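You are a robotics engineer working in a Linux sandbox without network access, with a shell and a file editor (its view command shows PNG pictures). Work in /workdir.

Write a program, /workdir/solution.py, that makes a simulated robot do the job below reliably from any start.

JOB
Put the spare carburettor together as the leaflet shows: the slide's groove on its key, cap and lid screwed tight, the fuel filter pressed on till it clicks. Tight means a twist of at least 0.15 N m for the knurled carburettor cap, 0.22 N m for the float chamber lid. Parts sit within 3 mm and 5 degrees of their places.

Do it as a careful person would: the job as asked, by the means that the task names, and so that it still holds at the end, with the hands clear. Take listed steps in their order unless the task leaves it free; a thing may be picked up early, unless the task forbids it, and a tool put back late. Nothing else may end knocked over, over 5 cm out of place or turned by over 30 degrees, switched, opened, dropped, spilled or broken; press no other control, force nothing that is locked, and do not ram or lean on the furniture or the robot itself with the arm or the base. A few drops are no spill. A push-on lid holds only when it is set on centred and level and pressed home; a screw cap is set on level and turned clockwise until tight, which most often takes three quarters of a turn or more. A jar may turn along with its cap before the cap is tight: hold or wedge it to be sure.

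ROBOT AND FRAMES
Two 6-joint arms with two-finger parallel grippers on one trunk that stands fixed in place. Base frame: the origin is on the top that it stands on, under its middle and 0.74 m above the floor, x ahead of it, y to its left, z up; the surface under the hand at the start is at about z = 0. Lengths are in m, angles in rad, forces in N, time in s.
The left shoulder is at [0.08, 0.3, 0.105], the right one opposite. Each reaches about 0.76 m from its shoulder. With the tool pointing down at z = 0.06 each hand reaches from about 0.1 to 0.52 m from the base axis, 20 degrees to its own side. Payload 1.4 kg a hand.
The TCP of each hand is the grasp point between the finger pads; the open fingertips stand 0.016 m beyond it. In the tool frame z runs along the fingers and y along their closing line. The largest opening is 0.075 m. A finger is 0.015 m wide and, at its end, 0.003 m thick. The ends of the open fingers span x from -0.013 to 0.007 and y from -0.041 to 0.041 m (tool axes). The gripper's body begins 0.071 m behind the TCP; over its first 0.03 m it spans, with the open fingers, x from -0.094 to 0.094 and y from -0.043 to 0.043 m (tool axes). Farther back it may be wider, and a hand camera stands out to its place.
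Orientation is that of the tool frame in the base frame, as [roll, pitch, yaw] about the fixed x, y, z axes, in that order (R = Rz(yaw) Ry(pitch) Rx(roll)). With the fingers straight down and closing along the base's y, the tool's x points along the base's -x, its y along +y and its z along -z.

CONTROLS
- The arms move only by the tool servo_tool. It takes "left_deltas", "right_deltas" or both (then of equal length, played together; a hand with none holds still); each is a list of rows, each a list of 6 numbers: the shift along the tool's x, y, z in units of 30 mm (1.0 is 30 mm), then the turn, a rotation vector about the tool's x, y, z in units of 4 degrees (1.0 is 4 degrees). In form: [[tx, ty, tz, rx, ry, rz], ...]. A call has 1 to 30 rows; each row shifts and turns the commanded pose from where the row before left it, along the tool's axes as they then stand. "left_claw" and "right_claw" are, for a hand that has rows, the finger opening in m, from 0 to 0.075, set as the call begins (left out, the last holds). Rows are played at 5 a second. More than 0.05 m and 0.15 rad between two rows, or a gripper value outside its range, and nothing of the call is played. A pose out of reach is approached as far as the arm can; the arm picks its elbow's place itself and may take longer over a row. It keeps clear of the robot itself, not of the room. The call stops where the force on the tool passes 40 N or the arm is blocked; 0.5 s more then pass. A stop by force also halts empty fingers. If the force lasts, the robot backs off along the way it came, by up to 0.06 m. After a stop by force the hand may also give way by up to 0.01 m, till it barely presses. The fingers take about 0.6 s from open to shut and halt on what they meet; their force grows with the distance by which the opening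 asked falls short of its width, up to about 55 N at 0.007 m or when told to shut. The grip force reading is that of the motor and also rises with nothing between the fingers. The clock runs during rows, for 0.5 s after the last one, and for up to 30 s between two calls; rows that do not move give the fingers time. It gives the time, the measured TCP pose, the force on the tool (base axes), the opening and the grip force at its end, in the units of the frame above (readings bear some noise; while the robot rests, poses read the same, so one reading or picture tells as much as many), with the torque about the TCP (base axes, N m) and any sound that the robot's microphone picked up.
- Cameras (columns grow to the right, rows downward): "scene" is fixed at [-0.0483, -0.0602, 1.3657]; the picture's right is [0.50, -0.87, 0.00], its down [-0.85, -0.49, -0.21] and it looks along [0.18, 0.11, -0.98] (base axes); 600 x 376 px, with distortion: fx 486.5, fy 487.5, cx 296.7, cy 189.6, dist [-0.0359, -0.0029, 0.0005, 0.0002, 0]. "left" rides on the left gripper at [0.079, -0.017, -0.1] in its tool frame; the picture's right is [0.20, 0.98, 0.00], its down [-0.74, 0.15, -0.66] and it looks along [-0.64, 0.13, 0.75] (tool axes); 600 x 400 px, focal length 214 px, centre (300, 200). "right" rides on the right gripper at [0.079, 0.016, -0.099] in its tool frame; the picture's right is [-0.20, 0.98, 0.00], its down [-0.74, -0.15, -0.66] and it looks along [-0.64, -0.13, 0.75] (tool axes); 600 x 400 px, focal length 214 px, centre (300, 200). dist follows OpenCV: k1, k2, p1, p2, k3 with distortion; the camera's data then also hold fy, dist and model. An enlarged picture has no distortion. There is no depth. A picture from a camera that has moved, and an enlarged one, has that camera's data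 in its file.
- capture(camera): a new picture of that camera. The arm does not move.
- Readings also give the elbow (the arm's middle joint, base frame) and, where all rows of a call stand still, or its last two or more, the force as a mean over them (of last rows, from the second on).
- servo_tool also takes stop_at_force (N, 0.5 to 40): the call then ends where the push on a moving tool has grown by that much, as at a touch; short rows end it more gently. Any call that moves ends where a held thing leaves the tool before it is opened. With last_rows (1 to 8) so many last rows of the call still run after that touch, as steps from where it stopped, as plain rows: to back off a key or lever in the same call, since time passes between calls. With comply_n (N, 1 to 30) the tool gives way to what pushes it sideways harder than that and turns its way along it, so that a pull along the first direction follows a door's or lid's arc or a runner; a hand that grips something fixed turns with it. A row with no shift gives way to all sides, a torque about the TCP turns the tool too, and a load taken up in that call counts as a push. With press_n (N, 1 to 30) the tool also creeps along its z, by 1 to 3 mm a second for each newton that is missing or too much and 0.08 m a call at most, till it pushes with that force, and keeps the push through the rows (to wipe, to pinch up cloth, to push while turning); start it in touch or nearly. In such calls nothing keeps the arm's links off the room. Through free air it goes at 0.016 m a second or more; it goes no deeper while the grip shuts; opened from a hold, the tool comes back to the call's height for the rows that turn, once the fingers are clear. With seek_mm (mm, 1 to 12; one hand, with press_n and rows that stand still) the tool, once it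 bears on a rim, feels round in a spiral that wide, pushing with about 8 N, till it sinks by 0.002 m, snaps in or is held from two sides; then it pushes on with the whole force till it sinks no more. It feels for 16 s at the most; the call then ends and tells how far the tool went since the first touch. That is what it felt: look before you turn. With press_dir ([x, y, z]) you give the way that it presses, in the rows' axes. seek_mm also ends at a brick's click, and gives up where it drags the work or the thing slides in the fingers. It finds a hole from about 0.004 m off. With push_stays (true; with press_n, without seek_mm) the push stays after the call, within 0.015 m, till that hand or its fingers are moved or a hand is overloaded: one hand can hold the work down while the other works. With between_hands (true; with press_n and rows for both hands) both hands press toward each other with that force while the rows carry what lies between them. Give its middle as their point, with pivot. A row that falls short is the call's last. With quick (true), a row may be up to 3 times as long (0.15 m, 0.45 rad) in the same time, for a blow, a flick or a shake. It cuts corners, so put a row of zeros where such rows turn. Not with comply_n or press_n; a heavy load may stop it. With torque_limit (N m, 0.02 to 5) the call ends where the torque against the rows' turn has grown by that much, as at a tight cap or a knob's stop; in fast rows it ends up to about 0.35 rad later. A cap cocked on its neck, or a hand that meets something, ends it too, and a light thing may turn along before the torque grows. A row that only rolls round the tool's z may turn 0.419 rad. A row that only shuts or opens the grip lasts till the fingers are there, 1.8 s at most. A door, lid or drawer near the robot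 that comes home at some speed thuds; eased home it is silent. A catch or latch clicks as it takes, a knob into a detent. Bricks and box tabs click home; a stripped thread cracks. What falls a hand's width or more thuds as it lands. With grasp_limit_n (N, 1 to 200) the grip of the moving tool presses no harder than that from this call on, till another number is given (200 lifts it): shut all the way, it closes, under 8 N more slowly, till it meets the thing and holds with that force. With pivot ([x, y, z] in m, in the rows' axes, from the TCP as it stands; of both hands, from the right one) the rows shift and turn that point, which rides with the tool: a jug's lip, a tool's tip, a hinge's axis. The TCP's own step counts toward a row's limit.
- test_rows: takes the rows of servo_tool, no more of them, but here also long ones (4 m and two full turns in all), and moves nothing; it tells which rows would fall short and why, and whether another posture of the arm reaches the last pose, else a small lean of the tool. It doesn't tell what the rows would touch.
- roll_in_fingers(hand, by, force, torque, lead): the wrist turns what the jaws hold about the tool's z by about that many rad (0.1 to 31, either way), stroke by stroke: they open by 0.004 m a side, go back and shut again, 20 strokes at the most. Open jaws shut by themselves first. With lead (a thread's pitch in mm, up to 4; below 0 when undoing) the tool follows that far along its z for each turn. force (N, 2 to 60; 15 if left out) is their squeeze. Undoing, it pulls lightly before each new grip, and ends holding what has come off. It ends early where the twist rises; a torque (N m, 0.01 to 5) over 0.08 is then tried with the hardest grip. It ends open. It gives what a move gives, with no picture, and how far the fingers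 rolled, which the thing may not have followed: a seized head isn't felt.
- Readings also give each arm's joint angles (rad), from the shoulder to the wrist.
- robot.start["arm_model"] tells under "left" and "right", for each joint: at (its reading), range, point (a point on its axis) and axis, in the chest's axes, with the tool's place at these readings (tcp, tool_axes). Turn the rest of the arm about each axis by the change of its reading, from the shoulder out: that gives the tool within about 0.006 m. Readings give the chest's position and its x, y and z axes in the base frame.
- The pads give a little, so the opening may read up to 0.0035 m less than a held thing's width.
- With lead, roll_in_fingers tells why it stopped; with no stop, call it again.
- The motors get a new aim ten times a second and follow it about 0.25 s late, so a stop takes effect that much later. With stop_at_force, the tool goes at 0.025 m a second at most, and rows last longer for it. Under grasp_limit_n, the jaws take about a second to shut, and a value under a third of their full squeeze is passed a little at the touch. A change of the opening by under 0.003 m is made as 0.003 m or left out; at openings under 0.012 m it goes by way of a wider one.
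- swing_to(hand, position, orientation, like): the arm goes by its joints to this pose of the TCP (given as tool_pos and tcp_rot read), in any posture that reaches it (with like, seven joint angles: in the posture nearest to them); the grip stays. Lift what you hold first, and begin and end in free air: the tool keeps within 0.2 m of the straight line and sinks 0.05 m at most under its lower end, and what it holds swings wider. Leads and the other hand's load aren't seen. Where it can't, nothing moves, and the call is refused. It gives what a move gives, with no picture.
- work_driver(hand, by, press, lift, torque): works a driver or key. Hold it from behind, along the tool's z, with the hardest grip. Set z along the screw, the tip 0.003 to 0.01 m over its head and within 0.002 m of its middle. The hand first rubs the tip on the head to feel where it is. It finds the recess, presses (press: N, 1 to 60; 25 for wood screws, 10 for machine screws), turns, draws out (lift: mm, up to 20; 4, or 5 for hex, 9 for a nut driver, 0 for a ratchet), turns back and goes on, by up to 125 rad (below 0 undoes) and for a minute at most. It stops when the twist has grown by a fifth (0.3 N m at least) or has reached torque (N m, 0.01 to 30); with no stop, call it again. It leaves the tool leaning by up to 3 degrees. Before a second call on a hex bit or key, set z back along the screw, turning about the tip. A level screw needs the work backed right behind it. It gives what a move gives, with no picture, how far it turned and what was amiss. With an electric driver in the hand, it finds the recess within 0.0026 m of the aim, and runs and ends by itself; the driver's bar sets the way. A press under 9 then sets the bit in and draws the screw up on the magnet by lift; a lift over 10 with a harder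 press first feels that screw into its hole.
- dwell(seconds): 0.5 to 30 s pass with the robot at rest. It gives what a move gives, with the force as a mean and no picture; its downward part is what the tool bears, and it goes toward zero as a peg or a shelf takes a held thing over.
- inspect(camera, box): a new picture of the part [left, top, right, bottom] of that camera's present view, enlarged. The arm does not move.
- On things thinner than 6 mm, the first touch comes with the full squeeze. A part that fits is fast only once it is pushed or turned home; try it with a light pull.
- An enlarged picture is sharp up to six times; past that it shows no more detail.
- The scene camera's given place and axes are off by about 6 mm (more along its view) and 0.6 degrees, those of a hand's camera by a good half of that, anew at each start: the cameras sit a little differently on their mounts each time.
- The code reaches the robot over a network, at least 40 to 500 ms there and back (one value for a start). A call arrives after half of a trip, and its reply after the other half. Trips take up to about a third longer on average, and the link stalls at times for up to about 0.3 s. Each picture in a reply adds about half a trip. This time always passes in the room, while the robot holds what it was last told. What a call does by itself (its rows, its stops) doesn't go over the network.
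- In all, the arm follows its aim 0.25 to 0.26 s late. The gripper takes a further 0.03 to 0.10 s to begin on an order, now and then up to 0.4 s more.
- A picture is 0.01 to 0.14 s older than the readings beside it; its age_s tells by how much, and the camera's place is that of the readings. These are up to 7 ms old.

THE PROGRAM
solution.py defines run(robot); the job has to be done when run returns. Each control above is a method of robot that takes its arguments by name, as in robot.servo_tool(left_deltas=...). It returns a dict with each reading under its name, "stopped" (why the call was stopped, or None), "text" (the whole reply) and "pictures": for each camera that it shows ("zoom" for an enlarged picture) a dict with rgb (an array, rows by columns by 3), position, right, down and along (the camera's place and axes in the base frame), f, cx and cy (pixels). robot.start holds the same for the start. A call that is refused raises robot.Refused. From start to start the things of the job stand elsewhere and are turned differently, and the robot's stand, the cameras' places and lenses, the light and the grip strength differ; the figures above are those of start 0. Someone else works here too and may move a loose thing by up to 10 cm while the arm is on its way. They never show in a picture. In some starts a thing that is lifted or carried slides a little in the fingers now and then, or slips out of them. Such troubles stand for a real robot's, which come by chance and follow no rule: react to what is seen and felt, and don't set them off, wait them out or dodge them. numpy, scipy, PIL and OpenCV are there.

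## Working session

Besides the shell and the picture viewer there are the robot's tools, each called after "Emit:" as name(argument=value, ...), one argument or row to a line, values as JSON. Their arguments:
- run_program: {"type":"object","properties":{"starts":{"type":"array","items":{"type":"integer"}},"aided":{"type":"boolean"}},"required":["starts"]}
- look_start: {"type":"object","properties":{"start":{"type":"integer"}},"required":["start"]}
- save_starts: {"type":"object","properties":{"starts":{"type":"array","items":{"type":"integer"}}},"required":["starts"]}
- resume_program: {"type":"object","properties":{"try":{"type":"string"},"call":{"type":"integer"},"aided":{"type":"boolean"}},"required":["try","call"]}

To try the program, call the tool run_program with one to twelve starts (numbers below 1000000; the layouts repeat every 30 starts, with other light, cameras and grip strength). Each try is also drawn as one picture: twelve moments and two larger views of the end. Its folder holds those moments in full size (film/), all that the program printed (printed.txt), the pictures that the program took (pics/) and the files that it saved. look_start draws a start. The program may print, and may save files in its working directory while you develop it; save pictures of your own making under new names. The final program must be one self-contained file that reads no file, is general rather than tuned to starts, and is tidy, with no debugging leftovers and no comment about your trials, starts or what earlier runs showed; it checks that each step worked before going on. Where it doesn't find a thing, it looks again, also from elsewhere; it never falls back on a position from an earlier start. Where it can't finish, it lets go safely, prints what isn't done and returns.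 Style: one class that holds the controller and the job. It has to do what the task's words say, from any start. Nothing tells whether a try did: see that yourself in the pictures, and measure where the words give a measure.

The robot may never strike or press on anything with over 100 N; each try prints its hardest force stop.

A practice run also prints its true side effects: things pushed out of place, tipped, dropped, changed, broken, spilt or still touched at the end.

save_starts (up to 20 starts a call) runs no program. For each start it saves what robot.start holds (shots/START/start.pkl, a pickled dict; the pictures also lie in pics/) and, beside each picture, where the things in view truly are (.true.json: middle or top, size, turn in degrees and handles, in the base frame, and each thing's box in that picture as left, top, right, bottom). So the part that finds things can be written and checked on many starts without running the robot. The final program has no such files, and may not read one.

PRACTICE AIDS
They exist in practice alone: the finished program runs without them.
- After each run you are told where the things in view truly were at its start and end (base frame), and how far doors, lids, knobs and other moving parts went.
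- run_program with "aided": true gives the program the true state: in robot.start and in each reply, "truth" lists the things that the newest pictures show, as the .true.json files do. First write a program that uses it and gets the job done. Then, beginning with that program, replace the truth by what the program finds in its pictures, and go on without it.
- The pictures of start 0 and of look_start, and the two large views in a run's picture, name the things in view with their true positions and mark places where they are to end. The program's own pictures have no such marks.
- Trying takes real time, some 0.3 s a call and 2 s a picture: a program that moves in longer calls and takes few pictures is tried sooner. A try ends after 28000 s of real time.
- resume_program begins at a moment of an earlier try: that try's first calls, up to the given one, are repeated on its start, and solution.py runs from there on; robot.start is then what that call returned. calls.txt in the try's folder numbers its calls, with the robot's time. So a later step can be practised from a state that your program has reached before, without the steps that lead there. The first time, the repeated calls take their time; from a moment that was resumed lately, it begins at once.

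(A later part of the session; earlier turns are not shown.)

```bash
cd /workdir && cat src/l_find.py src/l_plan.py src/n_job.py
```

```text
    # -------------------------------------------------------------- finding

    def lookout(self, hand, reach, bearing):
        """A point on the table at that distance from the arm's base; the bearing in degrees grows outward."""
        base = shift(*base_of(self.arms[hand])[:2, 3])
        return place(base @ turn(Z, self.HANDS[hand] * bearing * DEG), [reach * X])[0]

    def overlook(self, hand, point, way=0.0):
        """Takes the hand, with shut fingers, high over the point."""
        self.take_turn(hand, 0)
        return self.look_at(hand, point, 170, 90, way)

    def find_furniture(self):
        """Finds the two boards with their stands, and the leaflet."""
        views = []
        for lookouts in ((250, -45), (290, 0), (250, 40)), ((380, -40), (380, 15), (170, 0)):
            for hand in sorted(self.HANDS, key=lambda hand: hand != self.active):
                views += [self.view(hand) for spot in lookouts if self.overlook(hand, self.lookout(hand, *spot))]
            solid = join(self.things['body'], self.things['walls'])
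            boards, leaflet = find_boards(views, solid), find_leaflet(views, solid, self.body[0, 3] + 140)
            if leaflet is not None:
                self.things['leaflet'] = (leaflet, LEAFLET)
            self.debug('furniture', None, None, None, len(views), [to_six(T)[[0, 1, 5]] * (1, 1, 57) for T in boards + [leaflet] if T is not None])
            if len(boards) == 2 and leaflet is not None:
                break
        for view in views:
            self.debug('wide', view)
        if len(boards) < 2:
            raise Trouble('the two parts boards are not to be seen')
        for hand, T in zip(self.HANDS, boards):
            self.things[hand + ' board'], self.things[hand + ' stands'] = (T, BOARD), (T, STANDS[hand])

    def flats(self):
        """The tops that a part may rest on: their poses and half sizes."""
        left, right = (self.things[hand + ' board'][0] for hand in self.HANDS)
        return [(left @ shift(z=9), (95, 100)), (right @ shift(z=9), (95, 100)),
                (right @ WASHER_STAND, (32, 14)), (self.body @ shift(z=12), (61, 81.5))]

    def missing(self):
        return [name for name in PARTS if name not in self.things and name not in self.fitted]

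    def middle(self, name):
        return place(self.things[name][0], [PARTS[name]['length'] / 2 * Z])[0]

    def identify(self, hand, spot, names, least=0.46):
        """Takes note of the one of these parts that shows at the spot, if any does."""
        view = behind(self.view(hand, spot[None], 48), self.things['body'])
        fits = [(*recognise(view, name, spot, self.flats()), name) for name in names]
        fits = [(T, score, name) for T, score, name in fits if colour_share(view, name, T) > 0.45]
        T, score, name = max(fits, key=lambda fit: fit[1], default=(None, 0.0, None))
        self.debug('spot', view, name and PARTS[name]['shape'], T, score, name, spot, T is not None and tilt_of(T) / DEG)
        if score > least:
            self.things[name] = (oriented(view, T) if name == 'slide' else T, PARTS[name]['shape'])

    def scan(self, hand):
        """Takes note of the missing parts that the camera sees from where it is."""
        view = self.view(hand, box=(90, 0, 510, 280))
        self.debug('survey', view)
        shown = open_table(view, self.obstacles(hand, ('right stands',)))
        seen = list(place(self.body, np.linspace((-51, -35, 13), (-51, 35, 13), 5)))
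        for name in PARTS:
            for spot in spots_of(view, shown, name)[:5] if name in self.missing() and name != 'needle' else ():
                known = seen + [self.middle(other) for other in PARTS if other in self.things]
                clear = clearance(join(self.things['walls']), spot[None]) > 40
                if clear and name in self.missing() and norm((np.array(known) - spot)[:, :2], axis=1).min() > 18:
                    seen.append(spot)
                    self.identify(hand, spot, [n for n in BRASS if n not in self.fitted] if name in BRASS else [name])

    def examine(self, name, elsewhere):
        """Looks at the part from above to be sure how it lies; if it isn't there, it is forgotten."""
        spot = self.last_seen[name] = self.middle(name)
        hand = 'left' if spot[1] > self.body[1, 3] else 'right'
        if self.things[name][0][2, 3] > 45 or name == 'needle' and tilt_of(self.things[name][0]) < 0.3:
            return True
        self.take_turn(hand, 0)
        axis = self.things[name][0][:3, 2]
        sides = unit(np.array([Z + axis, Z - axis])) if name == 'slide' and abs(axis[2]) < 0.5 else Z[None]
        if self.look_down(hand, np.r_[spot[:2], 45], sides, elsewhere) or self.look_at(hand, spot, 90, 55):
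            del self.things[name]
            self.identify(hand, spot, [name], 0.36)
        return name in self.things

    def search(self, names):
        """Looks over the table until these parts are found, first where they were last seen; False if not."""
        for way in (0.0, 0.9, -0.9):
            stops = [(hand, self.lookout(hand, *spot)) for hand in self.HANDS for spot in LOOKOUTS]
            while stops:
                wanted = [name for name in names if name not in self.things]
                if not wanted:
                    return True
                name = wanted[0]
                hand = 'left' if PARTS[name]['site'] is TOWER else 'right'
                if name in self.last_seen:
                    stops.sort(key=lambda stop: norm(stop[1] - self.last_seen[name]))
                else:
                    stops.sort(key=lambda stop: stop[0] != hand)
                hand, point = stops.pop(0)
                if self.overlook(hand, point, way):
                    self.scan(hand)
        return all(name in self.things for name in names)

    # -------------------------------------------------------------- planning

    def ease(self, hand, name, tools, stages, spare):
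        """How easily the tool takes each pose, 1 at best; minus infinity where it cannot.

        A stage is a rise, a way back along the fingers, the openings and the clearance needed there.
        spare: mm of clearance to have on top of that, with some play in the joints to match.
        """
        arm, solid = self.arms[hand], self.obstacles(hand, (name,))
        merit = np.full(len(tools), 1.0)
        for rise, back, gaps, least in stages:
            some = np.flatnonzero(merit > 0)
            q = solve(arm, shift(z=rise) @ tools[some] @ shift(z=-back))
            merit[some] = np.minimum(merit[some], (joint_room(arm, q) - 0.03 * (1 + spare)) / 0.3)
            for snag in arm['snags']:
                merit[some[norm(q - snag, axis=1) < 0.3]] = 0
            q, some = q[merit[some] > 0], some[merit[some] > 0]
            points = np.vstack([gripper_points(gap) for gap in gaps])
            room = self.room(hand, q, points, solid) - least - spare
            own = own_room(arm, q, place(tool_at(arm, q, arm['errors']), points))
            merit[some] = np.min([merit[some], room, 0.5 + room / 8, own / 35], 0)
        return np.where(merit > 0, merit - 0.03 / np.maximum(merit, 0.01) - tilt_of(tools @ DOWN), -np.inf)

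    def pick_ease(self, hand, name, tools, spare=1.2, margin=8):
        """How easily the part is taken or laid down with these tool poses; the arm's own side is best."""
        width = PARTS[name]['width']
        gap = min(75, width + margin)
        graze = 2 if name == 'washer' else 1  # the fingertips may brush what the part lies on
        stages = (graze, 0, (gap, width), 0), (0, BACK, (gap,), 2), (LIFT, 0, (gap,), 2)
        across = np.maximum(-self.HANDS[hand] * tools[:, 1, 3] - 100, 0)
        return self.ease(hand, name, tools, stages, spare) - across / 300

    def seat_ease(self, hand, name, grasps, spare=1.0):
        """How easily the part is put in with these grasps, and the height for letting it go."""
        part = PARTS[name]
        merits = []
        for drop in part['drops']:
            gaps = (part['width'], part['width'] + 8)
            stages = (0, 0, gaps, 0), (max(part['mouth'] + 10 - drop, 22), 0, gaps, 2)
            merits.append(self.ease(hand, name, self.body @ seat_of(name, drop) @ grasps, stages, spare)
                          - (drop - part['drops'][0]) / 8)
        return np.max(merits, 0), np.array(part['drops'])[np.argmax(merits, 0)]

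    def grasp_table(self, name, T=None):
        """The merit of each hand and grasp for the part resting at T, or else for putting it in."""
        grasps = grasps_of(name)
        tools = (self.body if T is None else T) @ grasps
        askew = 0.05 if T is None or tilt_of(T) > 0.7 else np.sin(tilt_of(T)) + 0.05
        some = (-tools[..., 2, 2] > np.cos(66 * DEG)) & (np.abs(tools[..., 2, 1]) < askew)
        table = np.full((2, *some.shape), -np.inf)
        for k, hand in enumerate(self.HANDS):
            table[k, some] = (self.seat_ease(hand, name, grasps[some])[0] if T is None
                              else self.pick_ease(hand, name, tools[some]))
        return table - np.resize(DEPTHS, table.shape[-1]) / 20

    def free_spots(self, name):
        """A few places on the table or on a board, with room about them and within easy reach."""
        P = corners(np.arange(160, 461, 20), np.arange(-480, 481, 20), (0,))
        boards = [hand + ' board' for hand in self.HANDS if hand + ' board' in self.things]
        room = clearance(self.obstacles(None, (name, *boards)), P[:, None] + 12 * Z)
        for board in boards:
            inside = ((95, 100) - np.abs(place(inv(self.things[board][0]), P)[:, :2])).min(1)
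            room = np.minimum(room, np.abs(inside) + 15 * (inside > 0))
            P[inside > 0, 2] = 9
        spots = []
        for arm in self.arms.values():
            merit = np.minimum(room, 70) - np.abs(norm(P[:, :2] - base_of(arm)[:2, 3], axis=1) - 290) / 5 - np.abs(P[:, 1]) / 20
            merit[room < PARTS[name]['radius'] + 25] = -np.inf
            for _ in range(3):
                if merit.max() > -np.inf:
                    spots.append(P[merit.argmax()])
                    merit[norm(P - spots[-1], axis=1) < 90] = -np.inf
        return spots

    def plan(self, name):
        """The hand and grasp for the part, and where to lay it down if it can't go in from where it is; or None."""
        T, thing = self.things[name]
        upright = tilt_of(T) < 0.7
        keyed = name == 'slide' and upright
        poses = [T if upright else levelled(T)]
        if name == 'spring' and not upright:
            poses.append(levelled(reversed_of(name, T)))
        starts = np.array([self.grasp_table(name, T) for T in poses])

        def spun(table):
            return table if keyed else table.max(-3, keepdims=True)

        final = spun(self.grasp_table(name))
        merit, rest = starts + final - (np.inf if name == 'slide' and not upright else 0), None
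        ways = [resting(name, 0, yaw) for yaw in YAWS[::9 if keyed else 36] if name not in ('needle', 'filter')]
        ways += [resting(name, PI / 2, yaw) for yaw in YAWS[::2] if name != 'washer' and not keyed]
        rests = [pose(spot) @ way for spot in self.free_spots(name) for way in ways] if merit.max() < -2.5 else []
        if rests:
            tables = np.array([spun(self.grasp_table(name, T)) for T in rests])
            worth = np.array([(table + final).max() if name != 'slide' or tilt_of(T) < 0.7 else -np.inf
                              for T, table in zip(rests, tables)])
            onward = np.array([((table + tables).reshape(len(rests), -1).max(1) + worth).max() for table in tables])
            worth = np.maximum(worth, onward - 3) - 1
            k = np.argmax([(starts + table).max() for table in tables] + worth)
            if (starts + tables[k]).max() + worth[k] > merit.max():
                merit, rest = starts + tables[k] + worth[k], rests[k]
        if merit.max() == -np.inf:
            self.debug('NO PLAN')
            return None
        start, hand, *grasp = np.unravel_index(merit.argmax(), merit.shape)
        self.debug('plan', None, None, None, name, list(self.HANDS)[hand], np.degrees([YAWS[grasp[0]], LEANS[grasp[1]]]), grasp[2], merit.max(), starts[(start, hand, *grasp)], None if rest is None else (rest[:3, 3], rest[:3, 2]))
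        self.things[name] = (poses[start], thing)
        return list(self.HANDS)[hand], grasps_of(name)[tuple(grasp)], rest

    # -------------------------------------------------------------- the job

    def prepare(self):
        """Learns both arms' errors and where everything stands."""
        for hand in self.HANDS:
            self.park(hand)
        for hand in self.HANDS:
            self.take_turn(hand, 75)
            self.find_mount(hand)
            self.calibrate(hand)
        self.find_furniture()
        self.things['needle'] = (self.things['left board'][0] @ NEEDLE_STAND, PARTS['needle']['shape'])
        self.things['washer'] = (self.things['right board'][0] @ WASHER_STAND, PARTS['washer']['shape'])
        self.search(list(PARTS)[::-1])

    def bring(self, name, again):
        """One go at taking the part from where it lies to its place; False if it can't be there yet."""
        if not self.search([name]):
            raise Trouble(f'the {name} is not to be seen')
        if not self.examine(name, again):
            return False
        plan = self.plan(name)
        if plan is None:
            for arm in self.arms.values():
                arm['snags'].clear()
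            del self.things[name]
            return False
        hand, grasp, rest = plan
        if not self.pick(hand, name, grasp):
            return False
        for _ in range(2 * (rest is None)):
            self.insert(hand)
            if not self.holding(hand):
                return True
        self.lay_down(hand, rest)
        return False

    def is_home(self, name):
        """Checks the part by its twist, its click, or its look; if it isn't home, notes how it sits."""
        part, set_in = PARTS[name], name in self.things
        if set_in and (self.screw(name) if 'twist' in part else name == 'filter'):
            return True
        T = self.pose_on_site(self.active, name)
        if T is None:
            self.things.pop(name, None)
            return set_in and 'leeway' in part and not self.search([name])
        self.things[name] = (T, part['shape'])
        off = inv(self.body @ seat_of(name)) @ T
        return 'leeway' in part and off[2, 3] < part['leeway'] and tilt_of(off) < 8 * DEG

    def fit(self, name):
        if not any(self.bring(name, go > 0) and self.is_home(name) for go in range(20)):
            raise Trouble(f'the {name} does not go in')
        self.things.pop(name, None)
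        self.fitted.append(name)
        self.set_body(self.body)

    def clear_away(self):
        """Lays down what is still held and takes both hands out of the way."""
        for hand in sorted(self.HANDS, key=lambda hand: hand != self.active):
            try:
                if self.holding(hand):
                    self.lay_down(hand)
                self.park(hand)
            except (Trouble, self.robot.Refused) as trouble:
                print(f'The {hand} hand stays where it is: {trouble}')

    def do_job(self):
        try:
            self.prepare()
            for name in PARTS:
                self.fit(name)
        except (Trouble, self.robot.Refused) as trouble:
            print(f'Stopped: {trouble}')
        self.clear_away()
        undone = [name for name in PARTS if name not in self.fitted]
        print('Not fitted: ' + ', '.join(undone) if undone else 'The carburettor is put together.')
```

```bash
cd /workdir && cat src/m_handle.py
```

```text
    # -------------------------------------------------------------- measuring

    def part_view(self, hand, name, T, margin):
        """An enlarged picture of the part, made ready for fitting its edges."""
        points = place(T, hull_points(PARTS[name]['shape']))
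        view = self.view(hand, points, margin)
        if name == 'spring':  # its outline is filled in across the fingers' edges
            view = spring_view(dict(view, cover=join((self.tool(hand), gripper_cover(self.gap(hand) + 3)))), points.mean(0))
        return view

    def measure_lying(self, hand, name):
        """Measures from close by where the part rests; if it isn't there, it is forgotten."""
        T, thing = self.things.pop(name)
        self.last_seen[name] = T[:3, 3]
        view = self.part_view(hand, name, T, 14)
        view = behind(view, *(item for key, item in self.things.items() if key == 'body' or 'stands' in key))
        loose = 0.02 if tilt_of(T) < 0.05 else 0.08
        starts, leeway = [T], (4, 4, 1, loose, loose, .3)
        if name == 'spring' and T[2, 3] < 45:
            starts, leeway = bedded(name, T, view['camera'][:3, 3], self.flats()), BEDDED
        fits = [fit_part(view, thing, start, (1.2, 1, .7, .5, .4, .3), leeway)
                for start in starts + slide_about(view, thing, np.array(starts), 10)]
        T0 = T
        T, score = best(fits)
        if name == 'slide' and score > 0.35:
            T = oriented(view, T)
            if tilt_of(T) < 0.7:
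                T, score = fit_edges([view], KEYED_SLIDE, T, (.4, .3, .25), leeway, 0.6)
        self.debug('lying ' + name, view, thing, T, score, to_six(inv(T0) @ T) * [1, 1, 1, 57, 57, 57])
        if score > 0.35:
            self.things[name] = (T, thing)
        return name in self.things

    def holding(self, hand):
        """Whether the fingers still have their load; if not, it is forgotten."""
        load = self.arms[hand]['load']
        if load is None:
            return False
        self.last_seen[load['name']] = self.tool(hand)[:3, 3]
        if self.gap(hand) > PARTS[load['name']]['width'] - 4.5 and self.squeeze(hand) > 1:
            return True
        self.debug('LOST', None, None, None, load['name'], self.gap(hand), self.squeeze(hand))
        self.arms[hand]['load'] = None
        return False

    def measure_held(self, hand):
        """Measures how the part sits in the fingers; False if it is no longer there."""
        if not self.holding(hand):
            return False
        load, tool = self.arms[hand]['load'], self.tool(hand)
        name, grip = load['name'], load['grip']
        view = behind(self.part_view(hand, name, tool @ grip, 9), self.things['body'])
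        thing = KEYED_SLIDE if load['keyed'] else PARTS[name]['shape']
        T, score = fit_held(view, thing, tool, grip)
        self.debug('held ' + name, view, thing, tool @ T, score, to_six(T @ inv(grip))[3:] * 57, (T - grip)[:3, 3], self.gap(hand), self.squeeze(hand))
        if score > 0.35:
            load['grip'] = T
        return True

    def measure_body(self, hand):
        """The body's pose as this hand sees it from where it is; None if the hand had to go and look for it."""
        load, thing = self.arms[hand]['load'], self.things['body'][1]
        view = self.view(hand, place(self.body, LANDMARKS), 5)
        if load is not None:
            view = behind(view, (self.tool(hand) @ load['grip'], PARTS[load['name']]['shape']))
        middle = shift(z=75)
        thing = join((inv(middle), thing))
        T, score = fit_edges([view], thing, self.body @ middle, (2, 1.5, 1, 1, .6, .5, .4), (2, 2, 1, .001, .001, .01))
        self.debug('body', view, thing, T, score, to_six(inv(self.body @ middle) @ T) * [1, 1, 1, 57, 57, 57])
        T = T @ inv(middle)
        if score < 0.42:
            return self.body if score > 0.25 else self.find_body(hand)
        moved = to_six(inv(self.body) @ T)
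        if norm(moved[:2]) > 2.5 or abs(moved[5]) > 2 * DEG:
            self.set_body(T)
        return T

    def pose_on_site(self, hand, name):
        """Looks at the part's place on the body; gives the pose in which it sits there, or None."""
        part = PARTS[name]
        for look in range(3):
            top = place(self.body @ seat_of(name), [part['length'] * Z])[0]
            body = self.measure_body(hand) if self.look_down(hand, top, elsewhere=look > 0) else None
            if body is None:
                continue
            view = self.part_view(hand, name, body @ seat_of(name, part['seat'] + 5), 10)
            view = behind(view, (body, self.things['body'][1]))
            T, score = fit_on_site(view, name, body)
            self.debug('site ' + name, view, part['shape'], T, score, to_six(inv(body @ seat_of(name)) @ T) * [1, 1, 1, 57, 57, 57])
            if score > 0.4 and (name not in COLOURED or colour_share(view, name, T) > 0.3):
                return self.body @ inv(body) @ T
        return None

    # -------------------------------------------------------------- handling

    def settle(self, hand, goal, **options):
        """Goes straight to the true pose and makes up for what the soft joints leave over."""
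        arm = self.arms[hand]
        if not self.line(hand, goal, wait=2, **options):
            return False
        want = arm['aim']
        for _ in range(2):
            miss = to_six(inv(self.reading(hand)) @ want)
            if not 0.4 < norm(miss[:3]) < 4:
                break
            self.play(hand, arm['aim'] @ from_six(miss), wait=2)
        self.debug('settle', None, None, None, to_six(inv(self.reading(hand)) @ want) * [1, 1, 1, 57, 57, 57])
        arm['aim'] = want
        return norm((self.reading(hand) - want)[:3, 3]) < 4

    def grip(self, hand, name):
        """Shuts the fingers on the part, no harder than it bears; False if they don't meet it."""
        part = PARTS[name]
        self.play(hand, [], wait=8, gap=0, grasp_limit_n=part.get('squeeze', 200))
        return abs(self.gap(hand) - part['width'] + 1) < 3

    def let_go(self, hand):
        load, self.arms[hand]['load'] = self.arms[hand]['load'], None
        part = PARTS[load['name']]
        self.things[load['name']] = (self.tool(hand) @ load['grip'], part['shape'])
        self.set_gap(hand, part['width'] + 8)

    def pick(self, hand, name, grasp):
        """Takes the part with that grasp and lifts it; False if it has to be found or planned anew."""
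        arm, part, planned = self.arms[hand], PARTS[name], self.things[name][0]
        roomy = self.pick_ease(hand, name, (planned @ grasp)[None], 2, 16)[0] > -np.inf
        gap = part['width'] + (16 if roomy else 8)
        self.take_turn(hand, gap)
        if not self.travel(hand, solve(arm, planned @ grasp @ shift(z=-BACK))):
            return False
        for back in (14, 0):
            ready = self.measure_lying(hand, name)
            if ready:
                T = self.things[name][0]
                moved = to_six(inv(planned) @ T)
                ready = (norm(moved[:3]) < 12 and norm(moved[3:]) < 12 * DEG
                         and self.pick_ease(hand, name, (T @ grasp)[None], 0)[0] > -np.inf
                         and self.settle(hand, T @ grasp @ shift(z=-back), step=8))
            if not ready:
                self.line(hand, planned @ grasp @ shift(z=-BACK))
                return False
        taken = self.tool(hand)
        gripped = self.grip(hand, name)
        self.debug('grip', None, None, None, self.gap(hand), self.squeeze(hand))
        if not gripped:
            self.set_gap(hand, gap)
            self.line(hand, taken @ shift(z=-BACK))
            return False
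        grip = inv(taken) @ self.things.pop(name)[0]
        grip[1, 3] -= place(grip, place(inv(grip), [PADS]) * Z)[0, 1]
        arm['load'] = dict(name=name, grip=grip, points=hull_points(part['shape']), rested=T,
                           keyed=name == 'slide' and tilt_of(T) < 0.7)
        self.rise(hand, LIFT)
        return self.measure_held(hand)

    def lay_down(self, hand, rest=None):
        """Lays the held part down at that pose, or else as it lay before: there or on any free spot."""
        arm = self.arms[hand]
        load = arm['load']
        name, rested = load['name'], load['rested']
        self.get_clear(hand, self.carried_points(hand))
        way = resting(name, PI / 2 * (tilt_of(rested) > 0.7 or name == 'needle'))
        rests = [rest] * (rest is not None) + [rested]
        for rest in rests + [pose(spot) @ turn(Z, yaw) @ way for spot in self.free_spots(name) for yaw in YAWS[::6]]:
            goals = rest @ turn(Z, YAWS[:1 if load['keyed'] else None])
            merit = self.pick_ease(hand, name, goals @ inv(load['grip']), 0)
            rest = goals[merit.argmax()]
            there = merit.max() > -np.inf and self.travel(hand, solve(arm, shift(z=LIFT) @ rest @ inv(load['grip'])))
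            if there or not self.holding(hand):
                break
        else:
            raise Trouble(f'there is nowhere to lay the {name} down')
        if not self.measure_held(hand):
            return
        tool = rest @ inv(load['grip'])
        self.settle(hand, shift(z=6) @ tool, step=8)
        self.line(hand, shift(z=-0.7) @ tool, 2, wait=2)
        if self.holding(hand):
            self.let_go(hand)
        self.line(hand, tool @ shift(z=-BACK), 8, wait=2)

    def sink(self, hand, way):
        """Lowers the tool through the poses in short steps, steering the part's end; False once something holds it back."""
        arm = self.arms[hand]
        lags, trim = [(self.tool(hand) - way[0])[2, 3]], np.zeros(3)
        for T in np.concatenate([steps(A, B, 1.6, 0.1) for A, B in chain(way)]):
            self.follow(hand, T)
            miss = ((self.tool(hand) - T) @ arm['load']['grip'])[:3, 3]
            lags.append(miss[2])
            if self.state['stopped'] or lags[-1] > np.median(lags) + 2.2:
                self.debug('blocked', None, None, None, (T - way[-1])[2, 3], miss, trim, np.array(lags))
                return False
            step = np.clip(trim + 0.7 * miss * (1, 1, 0), -2.5, 2.5) - trim
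            trim, arm['aim'] = trim + step, pose(step) @ arm['aim']
            self.debug('steer', None, None, None, miss, trim)
        self.debug('sunk', None, None, None, np.array(lags))
        return True

    def press(self, hand, tool_at_height):
        """Presses the held part straight down, harder and harder, then eases off; True if it clicked.

        Each soft joint is sent past its place by as much as its share of the push bends it.
        """
        arm = self.arms[hand]
        grip = arm['load']['grip']

        def pushing(force):
            off = inv(tool_at_height(0) @ grip) @ self.tool(hand) @ grip
            q = solve(arm, tool_at_height(off[2, 3]))
            heights = [(tool_at(arm, q + step * np.eye(6), arm['errors']) @ grip)[:, 2, 3] for step in (0, 0.001)]
            return tool_at(arm, q - np.multiply.outer(force, np.subtract(*heights) / -STIFFNESS)), off

        for force in np.arange(2, 36, 2.0):
            steady = self.play(hand, pushing(force)[0], wait=3)
            clicked, off = 'snap' in self.state['text'], pushing(force)[1]
            self.press_line(hand, force, off)
            if clicked or not steady or norm(off[:2, 3]) > 9 or tilt_of(off) > 12 * DEG:
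                break
        self.play(hand, pushing(np.linspace(force * steady, 0, 8))[0], wait=3)
        return clicked or 'snap' in self.state['text']

    def insert(self, hand):
        """Sets the held part into or onto its place, and lets go of it if it goes in."""
        arm = self.arms[hand]
        load = arm['load']
        name, part = load['name'], PARTS[load['name']]
        spins = turn(Z, YAWS[:1 if name == 'slide' else None])
        merit, drops = self.seat_ease(hand, name, spins @ inv(load['grip']), 0)
        spin, drop = spins[merit.argmax()], drops[merit.argmax()]
        self.debug('seat ease', None, None, None, merit.max(), drop)
        if merit.max() == -np.inf or not self.travel(
                hand, solve(arm, self.body @ seat_of(name, part['mouth'] + 10) @ spin @ inv(load['grip']))):
            self.debug('NO WAY')
            return
        for ahead, aside in NUDGES[:None if name in ('needle', 'spring') else 5]:
            ways = unit(self.tool(hand)[:3, 1] * (1, 1, 0))
            nudge = pose((aside * ways + ahead * np.cross(ways, Z)) * part.get('nudge', 0.8))
            if name == 'slide':
                spin = turn(Z, 4 * DEG * (ahead + 2 * aside))

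            def tool_at_height(z):
                return nudge @ body @ seat_of(name, z) @ spin @ inv(load['grip'])

            for over in (8, 6):
                body = self.measure_body(hand)
                if body is None or not self.measure_held(hand):
                    return
                if self.seat_ease(hand, name, (spin @ inv(load['grip']))[None], -1)[0][0] == -np.inf:
                    self.debug('NO LONGER')
                    return
                self.settle(hand, tool_at_height(part['mouth'] + over), step=5)
            way = [tool_at_height(z) for z in (part['mouth'] + over, drop + 8 * (name == 'filter'))]
            if name == 'spring':  # its distance from the camera is unsure, so it enters along the line of sight
                sight = unit(way[0][:3, :3] @ (load['grip'] - arm['mount'])[:3, 3])
                way[1:1] = pose(np.outer((-2.5, 3), sight)) @ tool_at_height(SLIDE_TOP)
            sunk = self.sink(hand, way)
            clicked = name == 'filter' and self.press(hand, tool_at_height)
            before = load['grip']
            if not (self.holding(hand) if name == 'spring' else self.measure_held(hand)):
                return
            T = self.tool(hand) @ load['grip']
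            high, caught = (inv(body @ seat_of(name, drop)) @ T)[2, 3], tilt_of(inv(before) @ load['grip']) > 2.5 * DEG
            self.debug('inserted', None, None, None, high, drop, clicked, caught)
            if caught and name == 'washer':
                self.line(hand, pose(-1.5 * unit(T[:3, 2] * (1, 1, 0))) @ self.tool(hand), 1, wait=2)
            if clicked or name != 'filter' and high < (1.5 if not sunk or caught and 'twist' in part else 3.5):
                self.let_go(hand)
                self.rise(hand, 22)
                return
            self.rise(hand, part['mouth'] + 9 - drop - high)

    # -------------------------------------------------------------- screwing

    def screw_tool(self, axis, z, yaw):
        """The tool's pose about a cap whose lower end is at the height z."""
        return axis @ shift(z=z + 7.5) @ turn(Z, yaw) @ DOWN @ shift(0, 0, -12.5)

    def stroke_range(self, hand, name):
        """The longest run of yaws through which the open hand turns freely about the part, clockwise."""
        part, yaws = PARTS[name], np.arange(360, -360, -5) * DEG
        free = np.ones(len(yaws), bool)
        for z, margin, least in ((part['seat'], 0, 1.5), (part['seat'], 15, 2.5), (part['seat'] + 22, 8, 3)):
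            tools = self.screw_tool(self.body @ part['site'], z, yaws)
            free &= self.feasible(hand, tools, part['width'] + margin, least, without=(name,), slack=0.08)[1]
        runs = np.split(np.arange(len(yaws)), np.flatnonzero(np.diff(free)) + 1)
        return max((yaws[run] for run in runs if free[run[0]]), key=len, default=yaws[:0])[:45]

    def twist(self, hand):
        return self.state[hand + '_wrist_torque'][2]

    def turned_from(self, hand, axis, yaw):
        """How far the tool has turned clockwise about the axis from that yaw."""
        return (yaw - np.arctan2(*(inv(axis) @ self.tool(hand) @ DOWN)[1::-1, 0]) + 0.3) % (2 * PI) - 0.3

    def tighten(self, hand, name, tools, idle):
        """Goes through the tool poses while the twist lasts; True once that is well over what the part needs."""
        for step, tool in enumerate(tools):
            self.follow(hand, tool, wait=2)
            self.state_line(hand, 'tighten')
            twist = self.twist(hand) - idle
            if twist > PARTS[name]['twist'] + (0.17 if step < 25 else 0.05):
                return True
            if step > 3 and twist < 0.08:
                break
        return False

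    def screw(self, name):
        """Turns the part on its neck down, stroke by stroke, until it is tight.

        False if it isn't there or sits cocked; one that binds in the first stroke is turned back off.
        """
        part = PARTS[name]
        hand, yaws = max(((hand, self.stroke_range(hand, name)) for hand in self.HANDS), key=lambda item: len(item[1]))
        self.debug('strokes', None, None, None, hand, np.degrees(yaws[[0, -1]]))
        z, gap = part['drops'][0], part['width'] + 9
        self.things[name] = (self.body @ seat_of(name, z), part['shape'])
        self.take_turn(hand, gap)
        if len(yaws) < 8 or not self.travel(
                hand, solve(self.arms[hand], self.screw_tool(self.body @ part['site'], z + 22, yaws[0]))):
            raise Trouble(f'no hand can turn the {name}')
        way = np.linspace(yaws[0], yaws[-1], int((yaws[0] - yaws[-1]) / 0.135) + 2)
        turned, idle, tight = 0.0, [0.06], False
        for _ in range(int(6 * 2 * PI / np.ptp(way))):
            if self.measure_lying(hand, name) and tilt_of(self.things[name][0]) < 4 * DEG:
                axis = shift(*self.things[name][0][:2, 3]) @ pose(R=self.body[:3, :3])
            elif not turned:
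                break
            self.settle(hand, self.screw_tool(axis, z, way[0]), step=6)
            self.play(hand, [], wait=5, gap=0, grasp_limit_n=200)
            sunk = np.maximum(z - (way[0] - way) / (2 * PI), part['seat'])
            free = self.follow(hand, self.screw_tool(axis, sunk - 0.4, way)[1:], torque_limit=part['twist'] + 0.1)
            self.state_line(hand, 'stroke')
            stroke = self.turned_from(hand, axis, way[0])
            turned += stroke
            z = max(z - stroke / (2 * PI), part['seat'])
            if free:
                idle.append(self.twist(hand))
            else:
                onward = np.arange(way[0] - stroke - 2 * DEG, way[-1], -2 * DEG)
                tight = self.tighten(hand, name, self.screw_tool(axis, z - 0.4, onward), np.median(idle))
            back = self.screw_tool(axis, z, way[way[0] - way < max(self.turned_from(hand, axis, way[0]), 0.01)][::-1])
            if tight and turned == stroke:
                self.follow(hand, back, wait=2)
                turned, tight = 0.0, False
            self.set_gap(hand, gap)
            self.things[name] = (axis @ shift(z=z), part['shape'])
            self.debug('turned', None, None, None, turned / DEG, z, tight, np.median(idle))
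            if tight or not turned:
                break
            self.follow(hand, back, wait=2)
        self.rise(hand, 22)
        if turned and not tight:
            raise Trouble(f'the {name} turns without getting tight')
        return tight
```

```bash
cd /workdir && cat src/a_geo.py src/d_parts.py
```

```text
"""Puts the spare carburettor together with two arms and their hand cameras.

Lengths are in mm and angles in rad; poses are 4 x 4 matrices and may be stacked.
"""
import cv2
import numpy as np
from scipy.sparse.csgraph import dijkstra
from scipy.spatial import ConvexHull
from scipy.spatial.transform import Rotation

PI = np.pi
DEG = PI / 180
X, Y, Z = np.eye(3)
inv = np.linalg.inv
norm = np.linalg.norm


# ------------------------------------------------------------------ poses

def pose(p=(0, 0, 0), R=np.eye(3)):
    p, R = np.asarray(p, float), np.asarray(R, float)
    T = np.zeros(np.broadcast_shapes(p.shape[:-1], R.shape[:-2]) + (4, 4))
    T[..., :3, :3], T[..., :3, 3], T[..., 3, 3] = R, p, 1
    return T


def shift(x=0, y=0, z=0):
    return pose(np.stack(np.broadcast_arrays(x, y, z), -1))


def turn(axis, angle):
    """Pose turned about one of the axes X, Y, Z."""
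    K = np.cross(np.eye(3), axis)
    angle = np.asarray(angle, float)[..., None, None]
    return pose(R=np.eye(3) + np.sin(angle) * K + (1 - np.cos(angle)) * (K @ K))


def from_six(v):
    """Pose of a shift and a rotation vector."""
    v = np.asarray(v, float)
    R = Rotation.from_rotvec(v[..., 3:].reshape(-1, 3).copy()).as_matrix()
    return pose(v[..., :3], R.reshape(v.shape[:-1] + (3, 3)))


def to_six(T):
    w = Rotation.from_matrix(T[..., :3, :3].reshape(-1, 3, 3)).as_rotvec()
    return np.concatenate([T[..., :3, 3], w.reshape(T.shape[:-2] + (3,))], -1)


def place(T, P):
    """The points P, given in the frame T, in the frame that T is given in."""
    return np.asarray(P, float) @ np.swapaxes(T[..., :3, :3], -1, -2) + T[..., None, :3, 3]


def wrap(angle):
    return (angle + PI) % (2 * PI) - PI


def unit(v):
    return v / (norm(v, axis=-1, keepdims=True) + 1e-12)


def ring(radius, z, n=24):
    a = (np.arange(n) + 0.5) * 2 * PI / n
    return np.c_[radius * np.cos(a), radius * np.sin(a), np.full(n, z)]


def tilt_of(T):
    return np.arccos(np.clip(T[..., 2, 2], -1, 1))


def steps(A, B, length, angle):
    """Poses on the straight way from A to B, ending at B, at most that far and that turned apart."""
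    move = to_six(inv(A) @ B)
    n = int(max(norm(move[:3]) / length, norm(move[3:]) / angle)) + 1
    return A @ from_six(np.outer(np.arange(1, n + 1) / n, move))


def best(fits):
    """Of items that hold a score in second place, the one with the highest."""
    return max(fits, key=lambda fit: fit[1])


def grid(*axes):
    return [a.ravel() for a in np.meshgrid(*axes, indexing='ij')]


# ------------------------------------------------------------------ arm model

JOINT_AXES = (Z, Y, Y, Y, Z, X)
TOOL_AXES = np.array([[0., 0, 1], [0, 1, 0], [-1, 0, 0]])
DOWN = turn(Y, PI)
STIFFNESS = np.array([280, 280, 280, 13.3, 13.3, 10])  # of the joints, N m a radian

# Expected size of the errors of an arm: a small pose before each joint and behind the
# last one, then the parts of each joint's error that go with the sine and the cosine.
ERROR_SIZE = np.array([[20, 20, 1.5, .012, .012, .04]]
                      + [[.25, .25, .25, *(.0012 + .03 * axis)] for axis in JOINT_AXES[1:]]
                      + [[.6, .6, .6, .003, .003, .003]] + [[.002] * 6] * 2)


def build_arm(model, chest):
    """Link lengths and joint limits from the robot's own description."""
    joints = [0, 1, 3, 4, 5, 6]
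    P = 1000 * (np.array(model['point'])[joints] + chest)
    axes = np.array(model['axis'])[joints]
    tool = from_six(to_six(pose(1000 * (np.array(model['tcp']) + chest),
                                np.array(model['tool_axes']).T)))
    wrist = P[5] + axes[5] * ((P[4] - P[5]) @ axes[5])
    links = [np.r_[P[0, :2], P[1, 2]], norm((P[1] - P[0])[:2]) * X]
    links += [norm(a - b) * X for a, b in ((P[2], P[1]), (P[3], P[2]), (wrist, P[3]))] + [0 * X]
    tip = pose(TOOL_AXES @ tool[:3, :3].T @ (tool[:3, 3] - wrist), TOOL_AXES)
    arm = dict(links=np.array(links), tip=tip, errors=np.zeros(ERROR_SIZE.shape))
    q = angles_of(arm, tool)
    moved = to_six(tool_at(arm, q + 0.01 * np.eye(6)) @ inv(tool_at(arm, q)))[:, 3:]
    signs = np.sign((moved * axes).sum(1))[:, None]
    play = np.array(model['range'])[joints] - np.array(model['at'])[joints, None]
    arm['limits'] = np.sort(q[:, None] + signs * play)
    return arm


def tool_at(arm, q, errors=None):
    """Tool pose at the joint angles q: as read, or with the errors as it truly is."""
    T = np.eye(4)
    if errors is not None:
        q = q + errors[..., 7, :] * np.sin(q) + errors[..., 8, :] * np.cos(q)
        flaws = from_six(errors[..., :7, :])
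    for k, axis in enumerate(JOINT_AXES):
        T = T @ pose(arm['links'][k])
        if errors is not None:
            T = T @ flaws[..., k, :, :]
        T = T @ turn(axis, q[..., k])
    return T @ arm['tip'] if errors is None else T @ flaws[..., 6, :, :] @ arm['tip']


def angles_of(arm, T):
    """Joint angles at which the tool reads T; a pose too far off gives a straight elbow."""
    base, (offset, upper, fore, drop) = arm['links'][0], arm['links'][1:5, 0]
    wrist = T @ inv(arm['tip'])
    w = wrist[..., :3, 3] - base
    swing = np.arctan2(w[..., 1], w[..., 0])
    R = (turn(Z, -swing) @ wrist)[..., :3, :3]
    pitch = wrap(np.arctan2(-R[..., 2, 0], R[..., 0, 0]) - 1) + 1
    out = np.hypot(w[..., 0], w[..., 1]) - offset - drop * np.cos(pitch)
    down = -w[..., 2] - drop * np.sin(pitch)
    elbow = np.arccos(np.clip((out ** 2 + down ** 2 - upper ** 2 - fore ** 2)
                              / (2 * upper * fore), -1, 1))
    lift = np.arctan2(down, out) - np.arctan2(fore * np.sin(elbow), upper + fore * np.cos(elbow))
    return np.stack([swing, lift, elbow, pitch - lift - elbow,
                     np.arcsin(np.clip(R[..., 1, 0], -1, 1)),
                     np.arctan2(-R[..., 1, 2], R[..., 1, 1])], -1)


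def base_of(arm):
    """Where the arm's base truly is."""
    return pose(arm['links'][0]) @ from_six(arm['errors'][0])


def solve(arm, T):
    """Joint readings at which the tool truly is at T."""
    back = pose(arm['links'][0]) @ inv(base_of(arm))
    want = angles_of(arm, back @ T)
    q = want
    for _ in range(3):
        q = q + wrap(want - angles_of(arm, back @ tool_at(arm, q, arm['errors'])))
    return q


def upper_arm(arm, q):
    """The places of the shoulder and the elbow."""
    flaws = from_six(arm['errors'][1])
    shoulder = base_of(arm) @ turn(Z, q[..., 0]) @ pose(arm['links'][1]) @ flaws
    return shoulder[..., :3, 3], (shoulder @ turn(Y, q[..., 1]) @ pose(arm['links'][2]))[..., :3, 3]


def own_room(arm, q, P):
    """How far the points P stay from the arm's own base and upper arm."""
    shoulder, elbow = (joint[..., None, :] for joint in upper_arm(arm, q))
    rooms = []
    for link, radius in ((elbow - shoulder, 38), (-shoulder * Z, 50)):
        along = np.clip(((P - shoulder) * link).sum(-1) / (link * link).sum(-1), 0, 1)
        rooms.append(norm(P - shoulder - along[..., None] * link, axis=-1).min(-1) - radius)
    return np.minimum(*rooms)


def joint_room(arm, q):
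    return np.minimum(q - arm['limits'][:, 0], arm['limits'][:, 1] - q).min(-1)


def fit_errors(arm, sightings):
    """The arm's errors that best explain where the camera was seen to be.

    A sighting holds the joint angles, the seen thing's pose in the tool frame, its pose in
    the world, and the expected error of the six numbers.
    """
    q, seen, known, spread = (np.array(part) for part in zip(*sightings))
    x = (arm['errors'] / ERROR_SIZE).ravel()
    probes = np.r_[np.zeros((1, x.size)), 0.01 * np.eye(x.size)]
    for _ in range(4):
        errors = (x + probes).reshape(-1, 1, *ERROR_SIZE.shape) * ERROR_SIZE
        miss = to_six(inv(known) @ tool_at(arm, q, errors) @ seen) / spread
        weight = (1 + (miss[0] ** 2).mean(1, keepdims=True) / 4) ** -0.5
        miss = (miss * weight).reshape(len(probes), -1)
        A = (miss[1:] - miss[0]) / 0.01
        x = x - np.linalg.solve(A @ A.T + np.eye(x.size), A @ miss[0] + x)
    return x.reshape(ERROR_SIZE.shape) * ERROR_SIZE


# ------------------------------------------------------------------ the parts

# Each part's frame has its origin at its lower end and z along its axis.
NOTCH = shape(lines=chain([(-9.6, 1.7, 33.8), (-7.67, 1.7, 33.8), (-7.67, -1.7, 33.8), (-9.6, -1.7, 33.8)]))
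BORE = shape(rings=[(6.86, 34, 0)])
GROOVE = shape(lines=[((-9.85, y, 1), (-9.85, y, 33)) for y in (1.6, -1.6)])
BLOCK = shape(lines=[place(turn(Z, k * PI / 2), [(9.88, -7.4, 33.5), (9.88, 7.4, 33.5)]) for k in range(4)],
              hulls=[corners((-10, 10), (-10, 10), (-2, 33.7))])
BOARD = shape(lines=chain(corners((-95, 95), (-100, 100), (8,))[[0, 1, 3, 2, 0]]),
              hulls=[corners((-95, 95), (-100, 100), (-5, 9))])
PEG = shape(tubes=[(0, 3.5, 0, 21)])
NEEDLE_STAND, WASHER_STAND = shift(40, -45, 11), shift(-45, -45, 17)
RAILS = shape(hulls=[corners((-32, 32), (y - 3, y + 3), (-9, 0)) for y in (11, -11)])
STANDS = {'left': join((NEEDLE_STAND, BLOCK), (shift(-45, 45), PEG)),
          'right': join((WASHER_STAND, RAILS), (shift(45, -45), PEG))}
WALLS = shape(hulls=[corners((-600, 900), (-900, -575), (0, 900)), corners((450, 900), (-900, 900), (0, 900)),
                     corners((-600, 900), (570, 900), (0, 900))])

# The parts in the leaflet's order. patch: least area of its colour; width: between the fingers; holds: heights
# for the grip; squeeze: N; site, seat: where it belongs; leeway: how far over its seat it may be seen;
# mouth, drops: heights of its lower end as it enters, and at which it may be let go; nudge: step
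# between tries; twist: N m that it needs.
PARTS = {
    'slide': dict(
        length=34, radius=10, patch=80, width=20, holds=(29, 5),
        site=TOWER, seat=50, leeway=4.5, mouth=92, drops=(70, 72),
        shape=shape(rings=[(9.83, 33.8, 0), (6.86, 34, 0), (9.99, 0.6, 0)], walls=[(9.98, 1, 9.98, 33)],
                    tubes=[(6.5, 10, 0, 33.8), (1.6, 10, 0, 6)])),
    'needle': dict(
        length=44, radius=3.7, patch=0, width=7.4, holds=(39.5,), nudge=1.6,
        site=TOWER, seat=32, leeway=4.5, mouth=92, drops=(58, 62, 65),
        shape=shape(rings=[(2.66, 43.78, 0), (3.7, 42.79, 0), (3.7, 33.88, 1)] + [(0.5, 0.22, 1)] * 6,
                    walls=[(3.7, 34.4, 3.7, 42.3), (1.26, 20, 1.26, 33), (0.5, 0.2, 1.26, 20)],
                    tubes=[(0, 3.66, 33.88, 42.79), (0, 0.49, 0.22, 34)])),
    'spring': dict(
        length=26, radius=5.8, patch=40, width=11.6, holds=(22,), nudge=1.1,
        site=TOWER, seat=66, leeway=12, mouth=92, drops=(76, 78, 80.5),
        shape=shape(rings=[(5.71, 0.87, 0), (5.71, 25.52, 0)], walls=[(5.71, 1, 5.71, 25)],
                    tubes=[(0, 5.71, 0, 26)])),
    'cap': dict(
        length=26, radius=17.5, patch=15, width=35, holds=(7.5,),
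        site=TOWER, seat=83, mouth=92, drops=(86,), twist=0.15,
        shape=shape(rings=[(16.56, 14.28, 0), (17.17, 13.36, -1), (17.25, 0.16, 0), (3.54, 25.84, 0),
                           (1.34, 25.84, 0), (5.61, 15.47, 0)],
                    walls=[(17.29, 1, 17.29, 11), (3.44, 16, 3.44, 22)],
                    tubes=[(0, 17.09, 0.16, 13.4), (0, 15.8, 0.16, 14.28), (0, 4.94, 12, 15.47),
                           (0, 3.16, 12, 25.84)])),
    'float': dict(
        length=36, radius=16.5, patch=150, width=9.6, holds=(31.5,), squeeze=15,
        site=CHAMBER, seat=34, leeway=4.5, mouth=70.3, drops=(45, 49, 53),
        shape=shape(rings=[(14.49, 26.05, 0), (16.47, 23.86, 0), (16.44, 14.05, 0), (16.44, 1.85, 0),
                           (4.33, 36, 0), (1.92, 36, 0), (4.81, 26.05, 0)],
                    walls=[(16.45, 3, 16.45, 22), (4.81, 27, 4.81, 35)],
                    tubes=[(0, 16.44, 1.85, 23.86), (0, 14.4, 0, 26.05), (0, 4.5, 20, 36)])),
    'washer': dict(
        length=2, radius=25.4, patch=25, width=50.8, holds=(1,), squeeze=12,
        site=CHAMBER, seat=61.8, leeway=2.5, mouth=70.3, drops=(66, 68),
        shape=shape(rings=[(25.4, 2, -1), (25.4, 0, 1), (21.8, 2, 1), (21.8, 0, -1)], tubes=[(21.8, 25.4, 0, 2)])),
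    'lid': dict(
        length=26, radius=25.5, patch=15, width=51, holds=(6.5,),
        site=CHAMBER, seat=63.3, mouth=70.3, drops=(66,), twist=0.22,
        shape=shape(rings=[(24.58, 12.8, 1), (25.46, 11.23, 0), (25.69, -0.12, 0), (2.2, 26.12, 0),
                           (3.04, 24.65, -1), (6.26, 15.42, 0)],
                    walls=[(25.72, 1, 25.72, 11), (3.05, 17, 3.05, 25)],
                    tubes=[(0, 25.43, -0.12, 11.23), (0, 24, -0.12, 12.8), (0, 6.05, 12, 15.42),
                           (0, 2.72, 12, 26.12)])),
    'filter': dict(
        length=49, radius=10.4, patch=80, width=20, holds=(28,),
        site=CHAMBER, seat=79, mouth=89.5, drops=(78,),
        shape=shape(rings=[(5.92, -0.1, 0), (5.92, 12.55, 0), (7.96, 12.55, 0), (10.04, 14.66, 0), (10.81, 22.02, 0),
                           (10.81, 24.8, 0), (10.04, 35.93, 0), (7.96, 37.95, 0), (2.99, 48.9, 0)],
                    walls=[(5.92, 0.5, 5.92, 12.5), (10.04, 15.5, 10.04, 21.5), (10.04, 25.5, 10.04, 35),
                           (2.99, 39, 2.99, 48), (7.96, 12.55, 10.04, 14.66), (10.04, 35.93, 7.96, 37.95)],
                    tubes=[(0, 5.92, -0.1, 20), (0, 7.96, 12.55, 37.95), (0, 10.04, 14.66, 35.93),
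                           (0, 10.81, 22.02, 24.8), (0, 2.99, 30, 48.9)])),
}
BRASS, COLOURED = ('slide', 'cap', 'float', 'lid'), ('slide', 'spring', 'float', 'washer')
KEYED_SLIDE = join(*((shift(), piece) for piece in (PARTS['slide']['shape'], GROOVE, NOTCH, NOTCH)))
LANDMARKS = np.vstack([LABEL, place(CHAMBER, ring(26, 70)), place(TOWER, ring(18, 92))])

SLIDE_TOP = PARTS['slide']['seat'] + PARTS['slide']['length']
BACK, LIFT = 40, 45
BEDDED = 4, 4, .02, .005, .005, .3  # leeway of a fit that keeps a part flat on what it rests on
LOOKOUTS = (290, -5), (290, -50), (190, -45), (290, 35), (400, -35), (400, 22), (400, -5), (190, 35), (130, 0), (330, -75)
NUDGES = (0, 0), (1, 0), (-1, 0), (0, 1), (0, -1), (2, 0), (-2, 0), (1, 1), (-1, -1), (1, -1), (-1, 1)
YAWS, LEANS, DEPTHS = np.arange(0, 360, 10) * DEG, np.arange(-180, 180, 5) * DEG, np.array([11, 13, 14.5])


def grasps_of(name):
    """Poses of the tool in the part's frame: by yaw about the part, lean, and place of the grip."""
    holds, depths = grid(PARTS[name]['holds'], DEPTHS)
    return shift(z=holds) @ turn(Z, YAWS[:, None, None]) @ turn(Y, LEANS[:, None]) @ DOWN @ shift(2, 0, -depths)


def reversed_of(name, T):
    """The part's pose with its ends swapped."""
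    return T @ shift(z=PARTS[name]['length']) @ DOWN


def seat_of(name, z=None):
    """The part's pose in the body's frame when it is home, or at that height over its seat."""
    return PARTS[name]['site'] @ shift(z=PARTS[name]['seat'] if z is None else z)


def resting(name, tilt, heading=0.0):
    """The part's pose when it rests on the level z = 0 at that tilt, with its middle over the origin."""
    T = turn(Y, tilt) @ shift(z=-PARTS[name]['length'] / 2)
    lowest = min(place(T, [(x, 0, z)])[0, 2] for _, _, r, *ends in PARTS[name]['shape']['tubes']
                 for x in (r, -r) for z in ends)
    return shift(z=-lowest) @ turn(Z, heading) @ T


def levelled(T):
    """The pose, turned about its own z so that its y lies level."""
    return T @ turn(Z, np.arctan2(-T[2, 1], -T[2, 0]))


def hull_points(thing):
    """Points on the rims of a round thing's solids."""
    return np.vstack([place(T, ring(outer, z, 8)) for T, _, outer, *ends in thing['tubes'] for z in ends])


def seen_from(T, view):
    """The view, with the world taken to be the frame T."""
    return dict(view, camera=inv(T) @ view['camera'], cover=join((inv(T), view['cover'])))


def behind(view, *pieces):
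    """The view, with these pairs of a pose and a shape standing before the lens too."""
    return dict(view, cover=join((shift(), view['cover']), *pieces))


def spring_overlap(view, T):
    """How well the spring at that pose fills the outline that the view holds, from 0 to 1."""
    P = place(T, np.vstack([ring(5.71, z) for z in np.linspace(0.87, 25.52, 12)]))
    P = P[in_sight(view, P)]
    both = np.array([view['soft'], mask_view(view, project(view, P) if len(P) else [(0, 0)])['soft']])
    return (both.min(0).sum() / (both.max(0).sum() + 1000)) ** 2


def fit_part(view, thing, T, sigmas, leeway, inner=np.eye(4)):
    """Fits a part from the pose T @ inner, turning it about T; gives its pose and a score."""
    T, score = fit_edges([view], join((inner, thing)), T, sigmas, leeway, 0.6)
    return T @ inner, spring_overlap(view, T @ inner) if 'spring' in view else score


def fit_held(view, thing, tool, grip):
    """The pose in the fingers of a part that may have slid down or swung; and the score of the fit.

    The spring's bare outline hardly tells a swing from a change of distance, so it is taken to keep its lean.
    """
    leans, swings, good = ((.005, .002), (0,), 0.75) if 'spring' in view else ((.02, .04), (-8, -4, 0, 4, 8), 0.55)
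    across = unit(tool[:3, 1] * (1, 1, 0))
    pads = pose(place(tool, [PADS])[0], np.c_[np.cross(across, Z), across, Z])
    view, held = seen_from(pads, view), inv(pads) @ tool @ grip

    def fit(slid, swung):
        T, score = fit_part(view, thing, shift(z=-slid) @ turn(Y, swung * DEG), (1.2, 1, .7, .5, .4, .3, .25),
                            (.7, .5, .7, *leans, .05), held)
        return inv(tool) @ pads @ T, score - 0.004 * abs(slid) - 0.002 * abs(swung)

    fits = [fit(*moved) for moved in zip(*grid((-3, 0, 3), swings))]
    if best(fits)[1] < good:
        fits += [fit(*moved) for moved in zip(*grid((-9, -6, -3, 0, 3, 6), np.arange(-36, 37, 6)))]
    return best(fits)


def fit_on_site(view, name, body):
    """The part's pose in or on its place, level or cocked; and the score of the fit."""
    part = PARTS[name]

    def fit(start, sigmas, leeway, doubt):
        T, score = fit_part(view, part['shape'], start, sigmas, leeway)
        return T, score - doubt

    fits = [fit(body @ seat_of(name, z), (.7, .5, .4, .3), (.25, .25, .5, .02, .02, .01), 0)
            for z in np.arange(part['seat'] - 2, part['mouth'] + 1)]
    for down, yaw, tilt in zip(*grid((0, 4, 8), np.arange(8) * PI / 4, np.array([9, 17, 30, 45]) * DEG)):
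        start = body @ seat_of(name, part['mouth'] - down) @ turn(Z, yaw) @ turn(Y, tilt)
        fits.append(fit(start, (1.5, 1, .7, .5, .4, .3), (2, 2, 2, .1, .1, .01), 0.1))
    return best(fits)
```

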